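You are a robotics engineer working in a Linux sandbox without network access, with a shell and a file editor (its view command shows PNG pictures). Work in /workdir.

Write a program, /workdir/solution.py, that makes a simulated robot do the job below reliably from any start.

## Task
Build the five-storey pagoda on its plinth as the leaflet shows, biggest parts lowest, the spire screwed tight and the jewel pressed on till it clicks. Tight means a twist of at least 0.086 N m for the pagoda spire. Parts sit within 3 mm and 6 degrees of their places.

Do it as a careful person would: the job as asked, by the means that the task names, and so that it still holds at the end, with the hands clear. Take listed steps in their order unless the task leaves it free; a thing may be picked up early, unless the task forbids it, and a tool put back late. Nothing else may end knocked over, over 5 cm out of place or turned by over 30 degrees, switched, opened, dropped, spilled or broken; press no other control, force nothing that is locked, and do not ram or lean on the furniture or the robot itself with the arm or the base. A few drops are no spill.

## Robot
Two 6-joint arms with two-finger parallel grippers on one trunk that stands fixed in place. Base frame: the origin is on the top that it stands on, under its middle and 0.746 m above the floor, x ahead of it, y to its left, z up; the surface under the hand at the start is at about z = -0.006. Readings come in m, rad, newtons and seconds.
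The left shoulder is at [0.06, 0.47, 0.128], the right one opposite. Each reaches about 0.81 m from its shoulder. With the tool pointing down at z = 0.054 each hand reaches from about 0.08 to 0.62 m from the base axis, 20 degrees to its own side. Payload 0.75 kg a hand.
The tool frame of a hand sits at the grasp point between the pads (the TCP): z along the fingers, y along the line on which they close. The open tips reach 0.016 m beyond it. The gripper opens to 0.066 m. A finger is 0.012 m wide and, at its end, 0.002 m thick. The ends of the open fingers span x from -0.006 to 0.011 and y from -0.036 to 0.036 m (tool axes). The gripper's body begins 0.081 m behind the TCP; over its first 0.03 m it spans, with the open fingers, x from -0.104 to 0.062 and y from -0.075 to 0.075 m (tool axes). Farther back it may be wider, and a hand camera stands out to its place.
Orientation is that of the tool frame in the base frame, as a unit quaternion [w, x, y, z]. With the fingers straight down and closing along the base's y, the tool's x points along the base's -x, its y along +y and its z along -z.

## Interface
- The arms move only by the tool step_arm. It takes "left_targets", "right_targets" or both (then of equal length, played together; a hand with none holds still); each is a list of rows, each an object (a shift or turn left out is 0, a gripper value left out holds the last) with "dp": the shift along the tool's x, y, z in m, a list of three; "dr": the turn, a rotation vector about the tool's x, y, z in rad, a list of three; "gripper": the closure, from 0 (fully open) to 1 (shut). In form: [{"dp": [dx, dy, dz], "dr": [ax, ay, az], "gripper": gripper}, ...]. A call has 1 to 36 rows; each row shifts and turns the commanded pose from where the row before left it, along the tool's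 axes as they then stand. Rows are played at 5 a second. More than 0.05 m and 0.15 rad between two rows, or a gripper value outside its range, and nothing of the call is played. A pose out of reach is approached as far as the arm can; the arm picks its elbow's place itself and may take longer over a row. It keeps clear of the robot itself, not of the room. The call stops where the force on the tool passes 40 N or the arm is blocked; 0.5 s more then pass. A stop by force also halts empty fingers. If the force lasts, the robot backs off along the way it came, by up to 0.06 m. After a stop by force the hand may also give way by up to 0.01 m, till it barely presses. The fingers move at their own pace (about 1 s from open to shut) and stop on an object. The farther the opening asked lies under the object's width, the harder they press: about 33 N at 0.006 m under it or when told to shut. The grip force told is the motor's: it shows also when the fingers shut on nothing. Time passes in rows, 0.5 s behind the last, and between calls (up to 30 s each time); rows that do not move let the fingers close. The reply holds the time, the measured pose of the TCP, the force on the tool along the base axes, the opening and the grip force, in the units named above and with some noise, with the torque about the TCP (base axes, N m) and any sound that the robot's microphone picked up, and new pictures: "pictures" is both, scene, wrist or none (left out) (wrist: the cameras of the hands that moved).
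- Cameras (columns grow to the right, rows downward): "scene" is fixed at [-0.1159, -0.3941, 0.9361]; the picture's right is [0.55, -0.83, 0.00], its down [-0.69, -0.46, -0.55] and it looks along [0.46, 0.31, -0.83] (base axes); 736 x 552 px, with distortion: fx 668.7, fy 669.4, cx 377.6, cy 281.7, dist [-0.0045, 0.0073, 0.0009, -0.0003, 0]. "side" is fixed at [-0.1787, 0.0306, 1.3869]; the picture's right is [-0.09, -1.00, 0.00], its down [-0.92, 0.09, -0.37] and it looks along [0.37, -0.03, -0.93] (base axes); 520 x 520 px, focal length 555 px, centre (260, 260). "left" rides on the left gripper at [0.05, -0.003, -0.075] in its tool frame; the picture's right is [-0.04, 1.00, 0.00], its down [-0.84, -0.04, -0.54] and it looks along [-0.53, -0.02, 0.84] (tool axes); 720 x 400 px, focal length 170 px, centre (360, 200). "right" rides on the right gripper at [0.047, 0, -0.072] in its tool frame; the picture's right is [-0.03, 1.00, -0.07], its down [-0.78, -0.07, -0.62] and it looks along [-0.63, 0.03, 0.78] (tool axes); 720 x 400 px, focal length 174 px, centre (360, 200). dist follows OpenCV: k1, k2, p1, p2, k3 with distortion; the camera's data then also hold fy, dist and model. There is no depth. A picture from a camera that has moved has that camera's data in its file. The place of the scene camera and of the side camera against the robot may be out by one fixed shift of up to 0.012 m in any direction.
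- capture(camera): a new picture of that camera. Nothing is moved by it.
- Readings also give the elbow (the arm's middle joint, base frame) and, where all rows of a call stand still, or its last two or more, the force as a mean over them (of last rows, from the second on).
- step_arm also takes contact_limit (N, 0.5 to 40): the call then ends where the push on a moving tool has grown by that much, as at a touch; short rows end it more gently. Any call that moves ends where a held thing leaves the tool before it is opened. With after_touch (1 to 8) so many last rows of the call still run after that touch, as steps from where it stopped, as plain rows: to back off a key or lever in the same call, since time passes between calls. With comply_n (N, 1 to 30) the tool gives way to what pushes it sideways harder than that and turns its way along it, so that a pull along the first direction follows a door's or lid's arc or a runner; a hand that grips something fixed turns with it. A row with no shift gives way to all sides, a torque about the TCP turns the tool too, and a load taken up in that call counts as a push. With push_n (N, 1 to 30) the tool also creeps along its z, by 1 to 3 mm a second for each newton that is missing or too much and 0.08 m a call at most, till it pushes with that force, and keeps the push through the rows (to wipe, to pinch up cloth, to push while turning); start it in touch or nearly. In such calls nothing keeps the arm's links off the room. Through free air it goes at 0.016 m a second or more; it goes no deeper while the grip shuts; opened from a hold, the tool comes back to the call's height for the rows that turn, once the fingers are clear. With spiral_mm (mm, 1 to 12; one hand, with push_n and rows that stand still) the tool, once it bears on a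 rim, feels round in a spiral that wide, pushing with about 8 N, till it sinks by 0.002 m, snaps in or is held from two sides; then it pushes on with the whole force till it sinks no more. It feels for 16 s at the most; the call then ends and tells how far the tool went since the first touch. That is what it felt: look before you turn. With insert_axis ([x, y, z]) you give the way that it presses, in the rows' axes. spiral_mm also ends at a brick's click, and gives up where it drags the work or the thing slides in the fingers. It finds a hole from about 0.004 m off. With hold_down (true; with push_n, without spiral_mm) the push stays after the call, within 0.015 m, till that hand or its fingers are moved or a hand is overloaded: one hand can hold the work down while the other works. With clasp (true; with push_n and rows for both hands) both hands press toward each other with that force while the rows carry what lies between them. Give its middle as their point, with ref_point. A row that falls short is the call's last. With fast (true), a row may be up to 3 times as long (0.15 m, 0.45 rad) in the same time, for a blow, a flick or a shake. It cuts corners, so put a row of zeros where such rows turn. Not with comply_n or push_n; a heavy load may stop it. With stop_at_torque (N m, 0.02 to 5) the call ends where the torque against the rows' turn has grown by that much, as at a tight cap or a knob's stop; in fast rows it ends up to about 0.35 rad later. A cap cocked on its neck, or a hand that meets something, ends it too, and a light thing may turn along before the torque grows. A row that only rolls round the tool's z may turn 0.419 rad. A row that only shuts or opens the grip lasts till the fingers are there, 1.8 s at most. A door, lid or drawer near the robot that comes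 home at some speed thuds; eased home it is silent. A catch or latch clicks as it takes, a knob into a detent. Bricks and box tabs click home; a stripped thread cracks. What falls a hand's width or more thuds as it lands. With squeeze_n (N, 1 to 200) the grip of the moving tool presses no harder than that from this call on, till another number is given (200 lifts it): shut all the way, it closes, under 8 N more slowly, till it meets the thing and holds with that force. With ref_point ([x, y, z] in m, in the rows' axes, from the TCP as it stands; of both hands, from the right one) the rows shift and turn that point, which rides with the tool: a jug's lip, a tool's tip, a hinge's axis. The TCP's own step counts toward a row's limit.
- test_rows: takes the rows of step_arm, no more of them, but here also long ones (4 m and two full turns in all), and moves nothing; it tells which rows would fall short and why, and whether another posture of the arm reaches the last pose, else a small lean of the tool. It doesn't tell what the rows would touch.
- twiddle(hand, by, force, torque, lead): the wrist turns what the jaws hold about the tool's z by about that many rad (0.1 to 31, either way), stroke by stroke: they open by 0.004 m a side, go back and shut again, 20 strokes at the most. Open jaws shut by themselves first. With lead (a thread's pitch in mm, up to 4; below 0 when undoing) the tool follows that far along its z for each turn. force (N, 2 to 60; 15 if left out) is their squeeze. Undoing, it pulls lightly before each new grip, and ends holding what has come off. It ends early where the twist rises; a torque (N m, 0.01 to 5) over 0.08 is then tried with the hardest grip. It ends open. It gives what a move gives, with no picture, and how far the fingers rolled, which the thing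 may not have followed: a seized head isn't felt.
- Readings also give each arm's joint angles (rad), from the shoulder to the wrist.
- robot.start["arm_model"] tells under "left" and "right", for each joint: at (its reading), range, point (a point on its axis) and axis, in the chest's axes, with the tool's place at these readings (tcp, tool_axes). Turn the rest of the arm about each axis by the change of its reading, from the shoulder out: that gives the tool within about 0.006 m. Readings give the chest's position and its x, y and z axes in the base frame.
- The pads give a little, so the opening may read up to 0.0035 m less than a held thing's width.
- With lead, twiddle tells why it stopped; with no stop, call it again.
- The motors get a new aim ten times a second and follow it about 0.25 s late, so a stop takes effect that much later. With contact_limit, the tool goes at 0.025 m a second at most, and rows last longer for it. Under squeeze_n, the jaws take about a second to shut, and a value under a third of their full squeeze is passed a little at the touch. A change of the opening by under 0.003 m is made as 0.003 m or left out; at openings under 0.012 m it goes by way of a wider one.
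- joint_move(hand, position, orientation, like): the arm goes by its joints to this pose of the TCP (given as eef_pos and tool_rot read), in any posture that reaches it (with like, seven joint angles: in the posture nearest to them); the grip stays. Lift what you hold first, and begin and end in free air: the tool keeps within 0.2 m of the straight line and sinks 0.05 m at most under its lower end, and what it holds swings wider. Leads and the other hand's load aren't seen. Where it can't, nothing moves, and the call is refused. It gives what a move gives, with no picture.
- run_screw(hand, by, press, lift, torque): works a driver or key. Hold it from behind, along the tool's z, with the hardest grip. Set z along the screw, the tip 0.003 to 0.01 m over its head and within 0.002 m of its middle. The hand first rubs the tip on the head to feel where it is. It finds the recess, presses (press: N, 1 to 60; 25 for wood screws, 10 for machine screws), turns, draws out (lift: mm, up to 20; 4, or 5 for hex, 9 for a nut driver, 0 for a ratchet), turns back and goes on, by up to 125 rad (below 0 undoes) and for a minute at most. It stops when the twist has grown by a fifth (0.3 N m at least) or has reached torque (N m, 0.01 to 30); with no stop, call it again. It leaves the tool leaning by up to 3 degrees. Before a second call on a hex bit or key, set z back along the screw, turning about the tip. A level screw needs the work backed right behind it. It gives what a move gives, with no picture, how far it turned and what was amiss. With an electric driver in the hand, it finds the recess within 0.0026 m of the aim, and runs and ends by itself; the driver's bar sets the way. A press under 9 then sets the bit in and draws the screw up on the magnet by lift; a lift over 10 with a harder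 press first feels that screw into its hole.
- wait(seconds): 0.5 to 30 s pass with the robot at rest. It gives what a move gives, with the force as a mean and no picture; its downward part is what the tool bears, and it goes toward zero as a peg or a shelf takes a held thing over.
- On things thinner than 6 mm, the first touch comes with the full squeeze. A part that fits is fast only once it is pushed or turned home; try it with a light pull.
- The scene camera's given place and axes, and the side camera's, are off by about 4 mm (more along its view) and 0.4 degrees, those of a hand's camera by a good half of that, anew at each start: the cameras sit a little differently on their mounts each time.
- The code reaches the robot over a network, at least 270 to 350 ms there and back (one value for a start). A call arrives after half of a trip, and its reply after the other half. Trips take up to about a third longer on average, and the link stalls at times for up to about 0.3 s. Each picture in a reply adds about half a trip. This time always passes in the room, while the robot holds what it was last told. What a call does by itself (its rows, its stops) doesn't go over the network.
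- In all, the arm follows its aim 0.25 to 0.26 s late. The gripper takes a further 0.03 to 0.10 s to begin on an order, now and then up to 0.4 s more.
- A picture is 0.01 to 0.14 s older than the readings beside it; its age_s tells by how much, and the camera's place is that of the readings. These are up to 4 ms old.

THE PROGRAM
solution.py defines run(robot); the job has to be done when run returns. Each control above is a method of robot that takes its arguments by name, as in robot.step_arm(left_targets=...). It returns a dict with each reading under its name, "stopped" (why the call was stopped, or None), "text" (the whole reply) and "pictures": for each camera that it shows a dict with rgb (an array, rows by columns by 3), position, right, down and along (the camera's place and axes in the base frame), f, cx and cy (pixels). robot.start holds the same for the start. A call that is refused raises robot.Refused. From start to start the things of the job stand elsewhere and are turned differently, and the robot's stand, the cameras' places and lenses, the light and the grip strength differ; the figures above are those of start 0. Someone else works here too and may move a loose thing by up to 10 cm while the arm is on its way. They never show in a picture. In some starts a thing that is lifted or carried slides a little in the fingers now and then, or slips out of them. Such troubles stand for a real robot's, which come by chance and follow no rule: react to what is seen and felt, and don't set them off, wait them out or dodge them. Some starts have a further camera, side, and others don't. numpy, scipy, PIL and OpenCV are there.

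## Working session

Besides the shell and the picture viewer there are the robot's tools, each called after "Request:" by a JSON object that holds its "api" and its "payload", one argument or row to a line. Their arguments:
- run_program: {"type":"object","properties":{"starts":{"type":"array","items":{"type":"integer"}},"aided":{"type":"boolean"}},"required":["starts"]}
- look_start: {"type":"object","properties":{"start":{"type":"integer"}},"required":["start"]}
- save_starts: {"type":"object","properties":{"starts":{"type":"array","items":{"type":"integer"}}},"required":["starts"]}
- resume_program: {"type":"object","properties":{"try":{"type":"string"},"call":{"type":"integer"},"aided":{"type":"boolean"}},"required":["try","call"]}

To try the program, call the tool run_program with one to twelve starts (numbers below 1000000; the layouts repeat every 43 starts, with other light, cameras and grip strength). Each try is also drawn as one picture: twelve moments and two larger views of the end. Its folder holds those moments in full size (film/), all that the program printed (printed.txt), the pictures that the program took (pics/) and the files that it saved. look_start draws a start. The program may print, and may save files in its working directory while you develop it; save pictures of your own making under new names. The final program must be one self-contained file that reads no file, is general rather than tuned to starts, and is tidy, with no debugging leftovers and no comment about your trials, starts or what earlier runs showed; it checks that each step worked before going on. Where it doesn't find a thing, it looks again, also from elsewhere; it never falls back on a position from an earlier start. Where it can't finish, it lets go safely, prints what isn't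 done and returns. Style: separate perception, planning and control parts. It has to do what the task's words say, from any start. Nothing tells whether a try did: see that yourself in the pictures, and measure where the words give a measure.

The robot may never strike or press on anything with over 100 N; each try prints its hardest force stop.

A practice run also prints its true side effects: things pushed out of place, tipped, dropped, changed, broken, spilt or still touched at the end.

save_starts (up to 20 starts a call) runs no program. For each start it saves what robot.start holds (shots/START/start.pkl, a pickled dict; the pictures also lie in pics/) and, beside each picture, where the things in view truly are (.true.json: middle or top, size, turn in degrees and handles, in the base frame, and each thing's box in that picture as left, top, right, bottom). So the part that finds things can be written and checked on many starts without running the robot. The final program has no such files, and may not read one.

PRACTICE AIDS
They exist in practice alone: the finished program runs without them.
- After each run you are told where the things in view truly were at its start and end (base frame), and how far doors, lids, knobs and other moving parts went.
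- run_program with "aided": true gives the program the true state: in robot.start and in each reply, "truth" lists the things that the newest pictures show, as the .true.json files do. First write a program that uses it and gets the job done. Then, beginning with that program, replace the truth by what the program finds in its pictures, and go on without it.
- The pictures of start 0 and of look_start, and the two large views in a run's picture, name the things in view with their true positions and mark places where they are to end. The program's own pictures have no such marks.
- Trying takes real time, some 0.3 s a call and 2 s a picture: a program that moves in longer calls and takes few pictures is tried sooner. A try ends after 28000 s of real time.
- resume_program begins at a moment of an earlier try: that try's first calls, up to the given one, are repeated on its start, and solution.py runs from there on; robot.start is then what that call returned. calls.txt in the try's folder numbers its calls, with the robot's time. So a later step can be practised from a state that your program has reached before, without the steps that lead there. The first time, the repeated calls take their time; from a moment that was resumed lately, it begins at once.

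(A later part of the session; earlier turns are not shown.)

View /workdir/view/sheet.png

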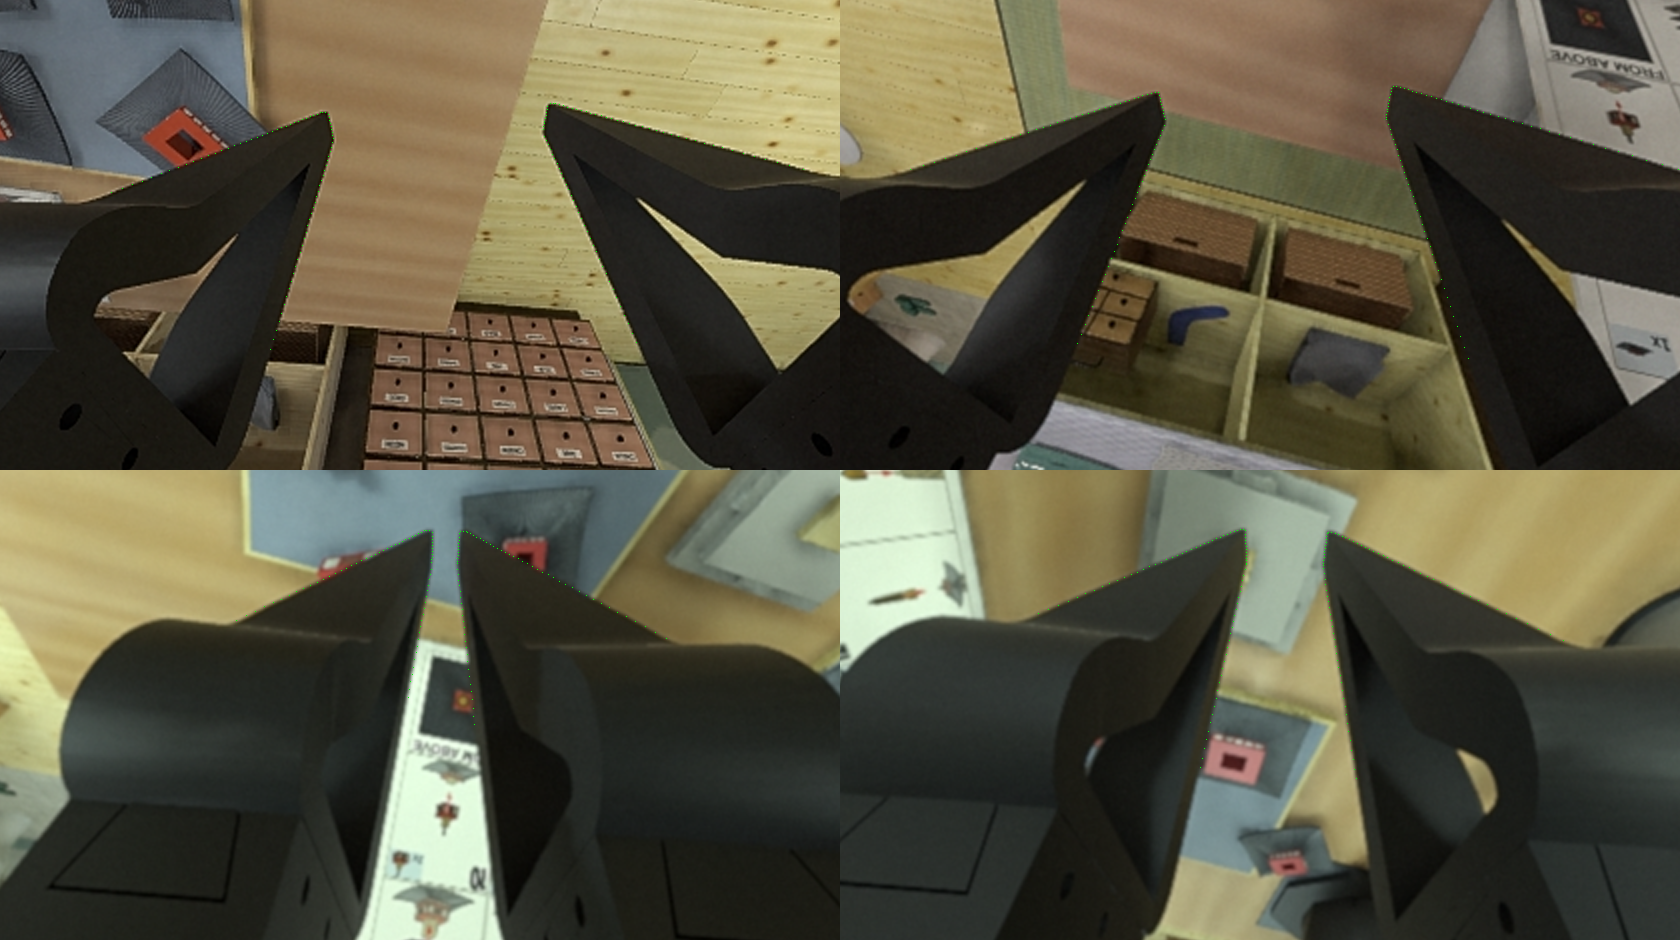

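```bash
cd /workdir && ls -R . | grep -v png | head -80 && cat build.sh && cat src/00_geometry.py src/10_shapes.py
```

```text
.:
__pycache__
build.sh
dev
pics
runs
shots
solution.py
src
start0
tools_sheet.py
view

./__pycache__:
tools_sheet.cpython-313.pyc

./dev:
__pycache__
ba0.pkl
ba0.py
ba1.pkl
ba1.py
du.py
ex.py
fing.py
fit0.py
kin0.py
lib.py

./dev/__pycache__:
ba0.cpython-313.pyc
ex.cpython-313.pyc
fit0.cpython-313.pyc
kin0.cpython-313.pyc

./pics:

./runs:
004_start0
005_start0
006_start0
007_start1
007_start10
007_start8

./runs/004_start0:
calls.txt
film
log.pkl
pics
printed.txt
solution.py

./runs/004_start0/film:

./runs/004_start0/pics:
000_left.json
000_right.json
000_scene.json
000_side.json
001_right.json
050_right.json
051_right.json
054_right.json
055_right.json
057_right.json
059_right.json
060_right.json
061_right.json
062_right.json
064_right.json

./runs/005_start0:
calls.txt
film
log.pkl
pics
printed.txt
solution.py
#!/bin/bash
# joins src/*.py into lib.py (dev import) ; "final" also writes solution.py
cd /workdir; python3 - "$@" <<'P'
import glob,sys
s='\n\n'.join(open(f).read() for f in sorted(glob.glob('src/*.py')))
open('dev/lib.py','w').write(s)
if 'final' in sys.argv: open('solution.py','w').write(s)
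P
"""Builds the five-storey model pagoda with two arms.

Perception fits 3D models of the parts to the hand cameras' pictures and keeps one Kalman filter over
the parts' poses, their common scale and the arms' reading errors. Planning picks grips, regrips and
paths. Control drives the soft joints, and the job ties the steps together and checks each of them.
Lengths are in metres unless a name or a comment says millimetres.
"""
import itertools
from collections import namedtuple

import cv2
import numpy as np
from scipy.optimize import linear_sum_assignment
from scipy.spatial import ConvexHull
from scipy.spatial.transform import Rotation

# ======================================================================================================
# Geometry
# ======================================================================================================

MM = 0.001
DEG = np.pi / 180
X, Y, Z = np.eye(3)
HANDS = ("left", "right")
norm = np.linalg.norm


def turn(vector):
    return cv2.Rodrigues(np.asarray(vector, float))[0]


def turn_vector(matrix):
    return Rotation.from_matrix(matrix).as_rotvec()


def frame(rotation=None, place=(0, 0, 0)):
    pose = np.eye(4)
    pose[:3, 3] = place
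    if rotation is not None:
        pose[:3, :3] = rotation
    return pose


def frame_of_axes(axes, place):
    u, _, vt = np.linalg.svd(np.transpose(axes))
    return frame(u @ vt, place)


def shift(vector):
    return frame(None, vector)


def spin(vector):
    return frame(turn(vector))


def inverse(pose):
    return frame(pose[:3, :3].T, -pose[:3, :3].T @ pose[:3, 3])


def apply(pose, points):
    return points @ pose[:3, :3].T + pose[:3, 3]


def twist(step):
    """The pose given by a shift and a rotation vector."""
    return frame(turn(step[3:]), step[:3])


def untwist(pose):
    return np.r_[pose[:3, 3], turn_vector(pose[:3, :3])]


def cross(a, b):
    return a[..., [1, 2, 0]] * b[..., [2, 0, 1]] - a[..., [2, 0, 1]] * b[..., [1, 2, 0]]


def adjoint(pose):
    """Takes a small twist from the axes of a pose to those of its parent."""
    matrix = np.zeros((6, 6))
    matrix[:3, :3] = matrix[3:, 3:] = pose[:3, :3]
    matrix[:3, 3:] = cross(pose[:3, 3], pose[:3, :3].T).T
    return matrix


def between(start, end, share):
    step = untwist(inverse(start) @ end)
    return start @ twist(step * share)


def unit(vector):
    return vector / (norm(vector, axis=-1, keepdims=True) + 1e-12)


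def heading(vector):
    return np.arctan2(vector[1], vector[0])


def angle(a, b):
    return np.arccos(np.clip(unit(a) @ unit(b), -1, 1))


def wrap(value, period=2 * np.pi):
    return (value + period / 2) % period - period / 2


def swing(a, b):
    """The least rotation that takes direction a to direction b."""
    return turn(unit(cross(a, b)) * angle(a, b))


def spread(shift_mm, turn_deg):
    """Covariance of a twist from its standard deviations, each one number or three."""
    return np.diag(np.r_[np.ones(3) * shift_mm * MM, np.ones(3) * turn_deg * DEG] ** 2)
# ======================================================================================================
# The kit: shapes at their nominal size, z up, origin in the middle of the foot
# ======================================================================================================

RED, WOOD, STONE, TILE, BRASS, STEEL, HOLE, PAPER, FINGER, ROBOT, ROOM = range(11)


class Shape:
    """A union of convex pieces, each given as (corners in mm, material)."""

    def __init__(self, pieces, traced=lambda ends, material: True):
        planes, edges, faces, self.firsts, self.corners = [], [], [], [], []
        self.materials = np.array([material for _, material in pieces])
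        for corners, material in pieces:
            corners = np.array(corners, float) * MM
            hull = ConvexHull(corners)
            _, first, face = np.unique(hull.equations[:, :3].round(4) + 0.0, axis=0,
                                       return_index=True, return_inverse=True)
            for i, k in np.argwhere(face[:, None] < face[hull.neighbors]):
                ends = corners[np.delete(hull.simplices[i], k)]
                if traced(ends, material):
                    edges.append([*ends, corners.mean(0)])
                    faces.append([len(planes) + face[i], len(planes) + face[hull.neighbors[i, k]], material])
            self.firsts.append(len(planes))
            self.corners.append(corners)
            planes.extend(hull.equations[first])
        self.planes = np.array(planes)
        self.edges, self.faces = np.reshape(edges, (-1, 3, 3)), np.reshape(faces, (-1, 3)).astype(int)
        self.points = np.vstack(self.corners)
        self.middle = (self.points.min(0) + self.points.max(0)) / 2
        self.radius = norm(self.points - self.middle, axis=1).max()

    def hit(self, origin, rays):
        """Depth and material of each ray's first hit; infinite depth where it misses."""
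        slope = rays @ self.planes[:, :3].T + 1e-12
        depth = -(self.planes[:, :3] @ origin + self.planes[:, 3]) / slope
        entry = np.maximum.reduceat(np.where(slope < 0, depth, -np.inf), self.firsts, axis=1)
        leave = np.minimum.reduceat(np.where(slope > 0, depth, np.inf), self.firsts, axis=1)
        entry = np.where((entry < leave) & (entry > 0), entry, np.inf)
        return entry.min(1), self.materials[entry.argmin(1)]

    def distance(self, points):
        """Roughly how far each point lies outside; negative inside."""
        heights = points @ self.planes[:, :3].T + self.planes[:, 3]
        return np.maximum.reduceat(heights, self.firsts, axis=1).min(1)


def square(*levels):
    """Corners of a square solid from (width, height) levels."""
    return [(x * w / 2, y * w / 2, z) for w, z in levels for x in (-1, 1) for y in (-1, 1)]


def lathe(*levels, sides=16):
    """Corners of a round solid from (diameter, height) levels."""
    angles = np.arange(sides) * 2 * np.pi / sides
    grow = 1 / (1 + np.cos(np.pi / sides))
    return [(grow * d * np.cos(a), grow * d * np.sin(a), z) for d, z in levels for a in angles]


def box(xs, ys, zs):
    return list(itertools.product(xs, ys, zs))


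class Part:
    """One piece of the kit. `seat` is the height at which the next piece sits on it, `hold` the
    (width, lowest, highest) of the stretch that the fingers take, `bulk` a plain body for clearances."""

    def __init__(self, name, kind, shape, bulk, seat, hold):
        self.name, self.kind, self.shape = name, kind, shape
        self.bulk = Shape([(corners, ROOM) for corners in bulk])
        self.seat = seat * MM
        self.hold_width, self.hold_low, self.hold_high = np.array(hold) * MM
        self.width = 2 * shape.points[:, 0].max()
        self.height = shape.points[:, 2].max()
        self.round = kind in ("spire", "jewel")


def make_plinth():
    steps = [square((120, 0), (120, 10)), square((97.4, 10), (97.4, 19))]
    peg = square((27.2, 19), (27.2, 26.1), (23.4, 28.7))
    shape = Shape([(steps[0], STONE), (steps[1], STONE), (peg, WOOD)])
    return Part("plinth", "plinth", shape, steps + [peg], 19, (27.2, 19, 26))


def make_storey(rank, size):
    width, height, peg_width = 53.5 - 5.57 * rank, 20.1 if rank else 27.8, 24.23 - 3.25 * rank
    top = height + (27.4 if rank < 4 else 17.4)
    body = square((width, 0), (width, height))
    peg = square((peg_width, height), (peg_width, top - 2.6), (peg_width - 3.8, top))
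    pieces = [(body, RED), (peg, WOOD)]
    if rank == 4:
        pieces.append((lathe((4.8, top), (4.8, 50.2), sides=8), STEEL))
    return Part(f"{size} storey", "storey", Shape(pieces), [corners for corners, _ in pieces],
                height, (peg_width, height, top - 2.6))


def make_roof(rank, size):
    eave, collar = 59.6 - 4.625 * rank, (52.0, 46.3, 40.85, 35.3, 26.1)[rank]
    hole = 25.2 - 3.25 * rank
    balcony = square((collar, 11.65), (collar, 18.55))
    pieces = [(balcony, RED), (square((hole, 18.5), (hole, 18.6)), HOLE)]
    marks = (-1, -0.75, -0.4, 0.4, 0.75, 1)
    for side, span in itertools.product(range(4), zip(marks, marks[1:])):
        wedge = [(r, r * u, z) for u in span for r, z in
                 ((eave, 3.7 * abs(u) ** 3), (eave, 2.9 + 3.7 * abs(u) ** 3), (collar / 2, 1), (collar / 2, 10.6))]
        pieces.append((np.array(wedge) @ turn(Z * side * np.pi / 2), TILE))

    def on_rim(ends, material):
        return material != TILE or np.abs(ends[:, :2]).max(1).min() > 0.99 * eave * MM

    skirt = square((2 * eave, 0), (2 * eave, 4), (collar, 11))
    return Part(f"{size} roof", "roof", Shape(pieces, on_rim), [skirt, balcony], 18.55, (collar, 11.65, 18.55))


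def make_spire():
    pieces = [lathe((20.3, 0), (20.3, 11), (13, 15.5)), lathe((4.5, 15), (4.5, 66.8), (2.6, 68.2), sides=8)]
    for ring in range(9):
        diameter, low = 18.2 - 0.45 * ring, 19.3 + 4.6 * ring
        pieces.append(lathe((diameter, low), (diameter, low + 2.4)))
    pieces.append(lathe((12.6, 59.7), (12.6, 61.7)))
    bulk = lathe((20.3, 0), (20.3, 11), (13, 61.7), (4, 68.2), sides=8)
    return Part("spire", "spire", Shape([(piece, BRASS) for piece in pieces]), [bulk], 61.7, (17, 19, 58))


def make_jewel():
    levels = (10.5, 0), (12.6, 3.5), (13, 8), (11.5, 12), (6, 15.8), (0.8, 18)
    return Part("jewel", "jewel", Shape([(lathe(*levels), BRASS)]), [lathe(*levels, sides=8)], 18, (13, 3, 11))


SIZES = ("biggest", "big", "medium", "small", "smallest")
PLINTH, SPIRE, JEWEL = make_plinth(), make_spire(), make_jewel()
STOREYS = [make_storey(*entry) for entry in enumerate(SIZES)]
ROOFS = [make_roof(*entry) for entry in enumerate(SIZES)]
PARTS = [PLINTH, *itertools.chain(*zip(STOREYS, ROOFS)), SPIRE, JEWEL]  # in the leaflet's order


def make_finger(side):
    """A finger in the axes of the tool, its pad at y = 0: the pointed blade and the bracket behind it."""
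    blade = [(6.0, 0, 16), (-2.6, 0, 16), (6.0, 1.6, 16), (-2.6, 1.6, 16),
             (-18, 0, -50), (20, 0, -40), (20, 23, -40), (-18, 23, -50)]
    bracket = box((-20, 27), (1, 28), (-85, -44)) + box((31,), (1, 28), (-64, -50))
    mirror = np.array([1, side, 1])
    return Shape([(blade * mirror, FINGER), (bracket * mirror, ROBOT)], lambda ends, material: material == FINGER)


FINGERS = {side: make_finger(side) for side in (-1, 1)}
```

```bash
cd /workdir && cat src/20_vision.py src/25_arm.py dev/du.py dev/ex.py
```

```text
# ======================================================================================================
# Perception: pictures, colours and the fit of a shape's outline to a picture
# ======================================================================================================

Outline = namedtuple("Outline", "points normals inside outside")
Fit = namedtuple("Fit", "pose information pull quality count")


def soft(value):
    return 1 / (1 + np.exp(-np.clip(value, -20, 20)))


def likeness(colours):
    """How well white-balanced colours suit each material, from 0 to 1, along a new last axis."""
    r, g, b = np.moveaxis(np.log(colours + 8), -1, 0)
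    tint = np.abs(r - g) + np.abs(g - b)
    black = soft((4.2 - np.maximum(r, b)) * 8)
    by_material = {
        RED: soft((r - 2 * g + b - 0.22) * 10) * soft((r - g - 0.3) * 12),
        WOOD: soft((g - b - 0.18) * 14) * soft((0.4 - r + g) * 12) * soft((g - 3.8) * 6),
        STONE: soft((0.25 - tint) * 16) * soft((g - 4.0) * 8),
        TILE: soft((0.33 - tint) * 10) * soft((4.8 - g) * 6),
        BRASS: soft((g - b - 0.62) * 9) * soft((0.1 - r + 2 * g - b) * 8),
        STEEL: soft((0.3 - tint) * 12),
        HOLE: soft((4.6 - r) * 4),
        PAPER: soft((0.2 - tint) * 20) * soft((g - 4.6) * 10),
        FINGER: black * soft((0.5 - tint) * 10),
        ROBOT: black,
        ROOM: soft((np.maximum(r, b) - 3.7) * 8),
    }
    return np.stack([by_material[material] for material in range(ROOM + 1)], -1)


class Picture:
    """A pinhole picture. Poses handed to it are in its camera's axes and may hold a scale."""

    def __init__(self, shot, gains=1.0):
        self.rgb = shot["rgb"].astype(np.float32) * np.float32(gains)
        self.focal = shot["f"]
        self.centre = np.array([shot["cx"], shot["cy"]]) - 0.5
        self.size = np.array(self.rgb.shape[1::-1])

    def project(self, points):
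        return self.centre + self.focal * points[..., :2] / np.maximum(points[..., 2:], 1e-3)

    def rays(self, pixels):
        pixels = np.atleast_2d(pixels)
        return np.c_[(pixels - self.centre) / self.focal, np.ones(len(pixels))]

    def contains(self, pixels, margin=0):
        return ((pixels > margin) & (pixels < self.size - 1 - margin)).all(-1)

    def colours(self, pixels):
        pixels = pixels.astype(np.float32)
        return cv2.remap(self.rgb, pixels[..., 0], pixels[..., 1], cv2.INTER_LINEAR,
                         borderMode=cv2.BORDER_REPLICATE)

    def cast(self, things, pixels):
        """Depth and material that each pixel would show of the (shape, pose) things."""
        rays = self.rays(pixels)
        ways = unit(rays)
        depth, material = np.full(len(rays), np.inf), np.full(len(rays), ROOM)
        for shape, pose in things:
            middle = apply(pose, shape.middle)
            near = np.flatnonzero(middle @ middle - (ways @ middle) ** 2 < (1.15 * shape.radius) ** 2)
            if len(near):
                back = np.linalg.inv(pose)
                found, made_of = shape.hit(back[:3, 3], rays[near] @ back[:3, :3].T)
                closer = found < depth[near]
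                depth[near[closer]], material[near[closer]] = found[closer], made_of[closer]
        return depth, material

    def outline(self, shape, pose, others, spacing=2.0):
        """Points on the visible borders between the shape's materials and whatever lies behind them."""
        facing = shape.planes[:, :3] @ np.linalg.inv(pose)[:3, 3] + shape.planes[:, 3] > 0
        edges = apply(pose, shape.edges)
        chosen = np.flatnonzero((facing[shape.faces[:, 0]] != facing[shape.faces[:, 1]])
                                & (edges[:, :2, 2].min(1) > 0.008))
        first, last, inner = np.moveaxis(edges[chosen], 1, 0)
        run = self.project(last) - self.project(first)
        normals = unit(run[:, ::-1] * [1, -1])
        inward = self.project(0.99 * first + 0.01 * inner) - self.project(first)
        normals *= -np.sign((normals * inward).sum(1))[:, None]
        lengths = np.minimum(norm(run, axis=1), 40 * spacing)
        marks = np.arange(spacing / 2, lengths.sum(), spacing)
        edge = np.searchsorted(np.cumsum(lengths), marks)
        share = ((np.cumsum(lengths)[edge] - marks) / lengths[edge])[:, None]
        points = shape.edges[chosen[edge], 0] * share + shape.edges[chosen[edge], 1] * (1 - share)
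        placed = apply(pose, points)
        shown = self.contains(self.project(placed), 3)
        points, placed, edge = points[shown], placed[shown], edge[shown]
        normals, inside = normals[edge], shape.faces[chosen[edge], 2]
        probes = self.project(placed) + np.array([-0.1, 0.1, -1.8, 1.8])[:, None, None] * normals
        depth, seen = (found.reshape(4, -1) for found in self.cast([(shape, pose), *others], probes.reshape(-1, 2)))
        clear = ((seen[0] == inside) & (seen[2] == inside) & (seen[1] != inside) & (seen[3] == seen[1])
                 & (depth[1] > placed[:, 2] - 0.002) & (depth[0] > placed[:, 2] - 0.006))
        return Outline(points[clear], normals[clear], inside[clear], seen[1, clear])

    def find_edges(self, pixels, outline, reach):
        """For each outline point: how far along its normal the real edge lies, and how sure that is."""
        steps = np.arange(-np.ceil(reach) - 3, np.ceil(reach) + 3.1, 0.5)
        along = outline.normals[:, None]
        colours = self.colours(pixels[:, None] + steps[:, None] * along)
        suits, rows = likeness(colours), np.arange(len(pixels))
        inside, outside = suits[rows, :, outline.inside], suits[rows, :, outline.outside]
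        k, roots = np.arange(6, len(steps) - 6), np.sqrt(colours)
        score = (np.sqrt(norm(roots[:, k + 2] - roots[:, k - 2], axis=2))
                 * (inside[:, k - 3] + inside[:, k - 5]) / 2
                 * (1 - 0.4 * (inside[:, k + 3] + inside[:, k + 5])) * (0.1 + 0.9 * outside[:, k + 4]))
        best = (score * np.exp(-0.6 * (steps[k] / reach) ** 2)).argmax(1)
        offsets, window = steps[k[best]], np.arange(-2.5, 2.6, 0.5)
        for _ in range(2):
            colours = self.colours(pixels[:, None] + (offsets[:, None] + window)[..., None] * along)
            before = colours[:, :3].mean(1)
            change = colours[:, -3:].mean(1) - before
            contrast = norm(change, axis=1) + 1e-6
            passed = np.einsum("nkc,nc->nk", colours[:, 2:-2] - before[:, None], change) / contrast[:, None] ** 2
            offsets = offsets + np.clip((0.5 - passed.clip(-0.2, 1.2).mean(1)) * 3.5, -1.5, 1.5)
        return offsets, np.clip(score[rows, best] / 0.6, 0, 1) ** 2 * np.clip((contrast - 6) / 20, 0, 1)

    def fit(self, shape, start, doubt, others=(), scale=1.0, rounds=9):
        """Moves a shape from the pose `start`, whose covariance is `doubt`, onto its edges in the picture.
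        The edges' evidence on the twist from `start` comes back as a Gaussian in information form."""
        sized, stiffness = np.diag([scale, scale, scale, 1]), np.linalg.inv(doubt)
        step, reach, result = np.zeros(6), None, None
        spacing = np.clip(shape.radius * self.focal / norm(apply(start, shape.middle)) / 14, 0.7, 3)
        for _ in range(rounds):
            pose = start @ twist(step)
            outline = self.outline(shape, pose @ sized, others, spacing)
            if len(outline.points) < 12:
                return None
            placed = apply(pose, outline.points * scale)
            lever = np.c_[outline.normals, -(outline.normals * placed[:, :2]).sum(1) / placed[:, 2]]
            lever = (lever * self.focal / placed[:, 2:]) @ pose[:3, :3]
            slopes = np.c_[lever @ turn(step[3:]).T, cross(outline.points * scale, lever)]
            if reach is None:
                reach = np.clip(2.5 * np.sqrt(((slopes @ doubt) * slopes).sum(1).mean()), 2, 12)
            offsets, sure = self.find_edges(self.project(placed), outline, reach)
            weights = sure / (1 + (offsets / (0.3 * reach)) ** 2) * spacing / (0.5 * reach) ** 2
            slopes = np.c_[slopes, np.ones(len(slopes))]  # blur widens or narrows an outline as a whole
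            full, pull = slopes.T @ (slopes * weights[:, None]), slopes.T @ (weights * offsets)
            blur = full[:6, 6] / (full[6, 6] + 1 / 0.15 ** 2)
            information = full[:6, :6] - np.outer(blur, full[6, :6])
            pull = pull[:6] - blur * pull[6] + information @ step
            change = np.linalg.solve(information + stiffness, pull) - step
            step = step + change
            moved = slopes[:, :6] @ change
            quality = np.mean((np.abs(offsets - moved) < 1) & (sure > 0.15))
            result = Fit(start @ twist(step), information, pull, quality, len(offsets) * spacing)
            if reach <= 2 and np.abs(moved).mean() < 0.15:
                break
            reach = max(2, min(reach, max(0.6 * reach, 3 * np.abs(moved).mean())))
        return result
# ======================================================================================================
# Perception: the arms' geometry and readings
# ======================================================================================================

JOINTS = [0, 1, 3, 4, 5, 6]  # the third of the seven reported angles is no joint on these arms


class Linkage:
    """Forward and inverse kinematics of one arm, as its motors read it."""

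    def __init__(self, start, hand):
        model = start["arm_model"][hand]
        chest = shift(start["chest position"])
        self.hand = hand
        self.at, self.limits = np.array(model["at"])[JOINTS], np.array(model["range"])[JOINTS]
        self.pivots = apply(chest, np.array(model["point"])[JOINTS])
        self.axes = unit(np.array(model["axis"])[JOINTS])
        self.tool = chest @ frame_of_axes(model["tool_axes"], model["tcp"])
        self.shoulder = self.pivots[1]

    def chain(self, joints):
        """The tool's pose, and a point on and the direction of each joint's axis."""
        rotation, place = np.eye(3), np.zeros(3)
        pivots, axes = np.empty((6, 3)), np.empty((6, 3))
        for i, change in enumerate(joints - self.at):
            pivots[i], axes[i] = rotation @ self.pivots[i] + place, rotation @ self.axes[i]
            rotation = rotation @ turn(self.axes[i] * change)
            place = pivots[i] - rotation @ self.pivots[i]
        return frame(rotation, place) @ self.tool, pivots, axes

    def forward(self, joints):
        return self.chain(joints)[0]

    def jacobian(self, joints):
        """The tool's pose, and its twist in its own axes for each joint."""
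        pose, pivots, axes = self.chain(joints)
        back = pose[:3, :3]
        return pose, np.c_[cross(axes, pose[:3, 3] - pivots) @ back, axes @ back].T

    def solve(self, goal, joints):
        """The joint angles near `joints` that bring the tool to `goal`, or None."""
        for _ in range(30):
            pose, slopes = self.jacobian(joints)
            miss = untwist(inverse(pose) @ goal)
            if norm(miss) < 2e-5:
                return joints
            step = np.linalg.solve(slopes.T @ slopes + 0.01 * (miss @ miss) * np.eye(6), slopes.T @ miss)
            joints = joints + step * min(1, 0.5 / np.abs(step).max())
        return None

    def read(self, reply):
        """Joint angles from a reply, refined by its more finely rounded tool position."""
        joints = np.array(reply[f"{self.hand}_joint angles"])[JOINTS]
        told = frame(Rotation.from_quat(np.roll(reply[f"{self.hand}_tool_rot"], -1)).as_matrix(),
                     reply[f"{self.hand}_eef_pos"])
        pose, slopes = self.jacobian(joints)
        trust = np.array([4.0] * 3 + [0.4] * 3)
        slopes, miss = slopes * trust[:, None], untwist(inverse(pose) @ told) * trust
        return joints + np.linalg.solve(slopes.T @ slopes + np.eye(6), slopes.T @ miss)

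    def gravity(self, joints):
        """Rough torques of the arm's own weight on its joints."""
        pose, pivots, axes = self.chain(joints)
        torques = np.zeros(6)
        for carried_by, place in ((2, pivots[1:3].mean(0)), (3, pivots[[2, 4]].mean(0)),
                                  (6, apply(pose, np.array([-0.01, 0, -0.115])))):
            torques[:carried_by] += (axes * cross(place - pivots, -8 * Z)).sum(1)[:carried_by]
        return torques
import sys,os; os.environ['OMP_NUM_THREADS']=os.environ['OPENBLAS_NUM_THREADS']='1'; sys.path[:0]=['/workdir','/workdir/dev']
from lib import *; import lib
from tools_sheet import load,truth,save,grid,zoom,rd,crop
import pickle,time,glob
np.set_printoptions(precision=2,suppress=True,linewidth=200)
def tname(p): return {'plinth':'pagoda plinth','spire':'pagoda spire','jewel':'spire jewel'}.get(p.name) or p.name.replace(' ',' pagoda ')
BY={p.name:p for p in PARTS}
def draw(pic,things,z=2,only=None,cols=None):
    im=zoom(np.clip(pic.rgb,0,255).astype(np.uint8),z)
    for i,(s,M) in enumerate(things):
        if only is not None and i not in only: continue
        o=pic.outline(s,M,things[:i]+things[i+1:],3/z)
        u=np.round((pic.project(apply(M,o.points))+0.5)*z-0.5).astype(int)
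        im[u[:,1],u[:,0]]=cols[i] if cols else (0,255,0)
    return im
def campose(p): return frame_of_axes([p['right'],p['down'],p['along']],p['position'])
import numpy as np, pickle, time
from scipy.spatial.transform import Rotation as Rot
DOWN=np.diag([-1.,1,-1])
np.set_printoptions(precision=4,suppress=True,linewidth=200)
def rz(a): return Rot.from_rotvec([0,0,a]).as_matrix()
def tool(yaw,tilt=0):
    "yaw: heading of lean (deg); tilt: fingers point that way"
    return rz(np.radians(yaw))@Rot.from_rotvec([0,-np.radians(tilt),0]).as_matrix()@DOWN
def pose(r,h):
    q=r[h+'_tool_rot']; return np.array(r[h+'_eef_pos']),Rot.from_quat([q[1],q[2],q[3],q[0]]).as_matrix()
def rows(p0,R0,p1,R1,g=None,step=0.04,turn=0.12):
    rv=Rot.from_matrix(R0.T@R1).as_rotvec()
    n=max(1,int(np.ceil(max(np.linalg.norm(p1-p0)/step,np.linalg.norm(rv)/turn))))
    out=[]
    for i in range(n):
        R=R0@Rot.from_rotvec(rv*i/n).as_matrix()
        d={'dp':list(R.T@(p1-p0)/n),'dr':list(rv/n)}
        if g is not None: d['gripper']=g
        out.append(d)
    return out
class Ex:
    def __init__(s,robot):
        s.robot=robot; s.r=robot.start; s.log=[('start',s.r)]
        s.cmd={h:pose(s.r,h) for h in ('left','right')}
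        s.T={t['name']:t for t in s.r.get('truth',[])}
    def call(s,tag,h,fn,**k):
        s.r=getattr(s.robot,fn)(**k); s.log.append((tag,s.r)); s.r['cmd']=dict(s.cmd)
        s.T.update({t['name']:t for t in s.r.get('truth',[])})
        p,R=pose(s.r,h); r=s.r
        if tag: print(tag,r['time_s'],p,'err',((p-s.cmd[h][0])*1000).round(1),np.degrees(Rot.from_matrix(R@s.cmd[h][1].T).as_rotvec()).round(1),r[h+'_ft_force'],r[h+'_wrist_torque'],r[h+'_finger_gap'],r[h+'_grip_force'],r['stopped'],{k:v for k,v in r.items() if not k.startswith(('left','right','chest')) and k not in ('text','truth','pictures','cmd','stopped','time_s')})
        return s.r
    def go(s,h,p,R=None,g=None,pic=None,tag='go',step=0.04,turn=0.12,**k):
        p0,R0=s.cmd[h]; p=np.array(p,float); R=R0 if R is None else R
        rs=rows(p0,R0,p,R,g,step,turn); s.cmd[h]=(p,R)
        if pic: rs+=[{},{}]
        while rs:
            part,rs=rs[:36],rs[36:]
            kk=dict(k)
            if pic and not rs: kk['pictures']=pic
            s.call(tag,h,'step_arm',**{h+'_targets':part},**kk)
            if s.r['stopped']: s.cmd[h]=pose(s.r,h); break
        return s.r
    def grip(s,h,g,**k): return s.call('grip',h,'step_arm',**{h+'_targets':[{'gripper':g}]},**k)
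    def cap(s,c):
        r=dict(s.r); r.update(s.robot.capture(camera=c)); s.log.append(('cap',r)); s.T.update({t['name']:t for t in r.get('truth',[])}); return r
    def save(s): pickle.dump(s.log,open('log.pkl','wb'))
```

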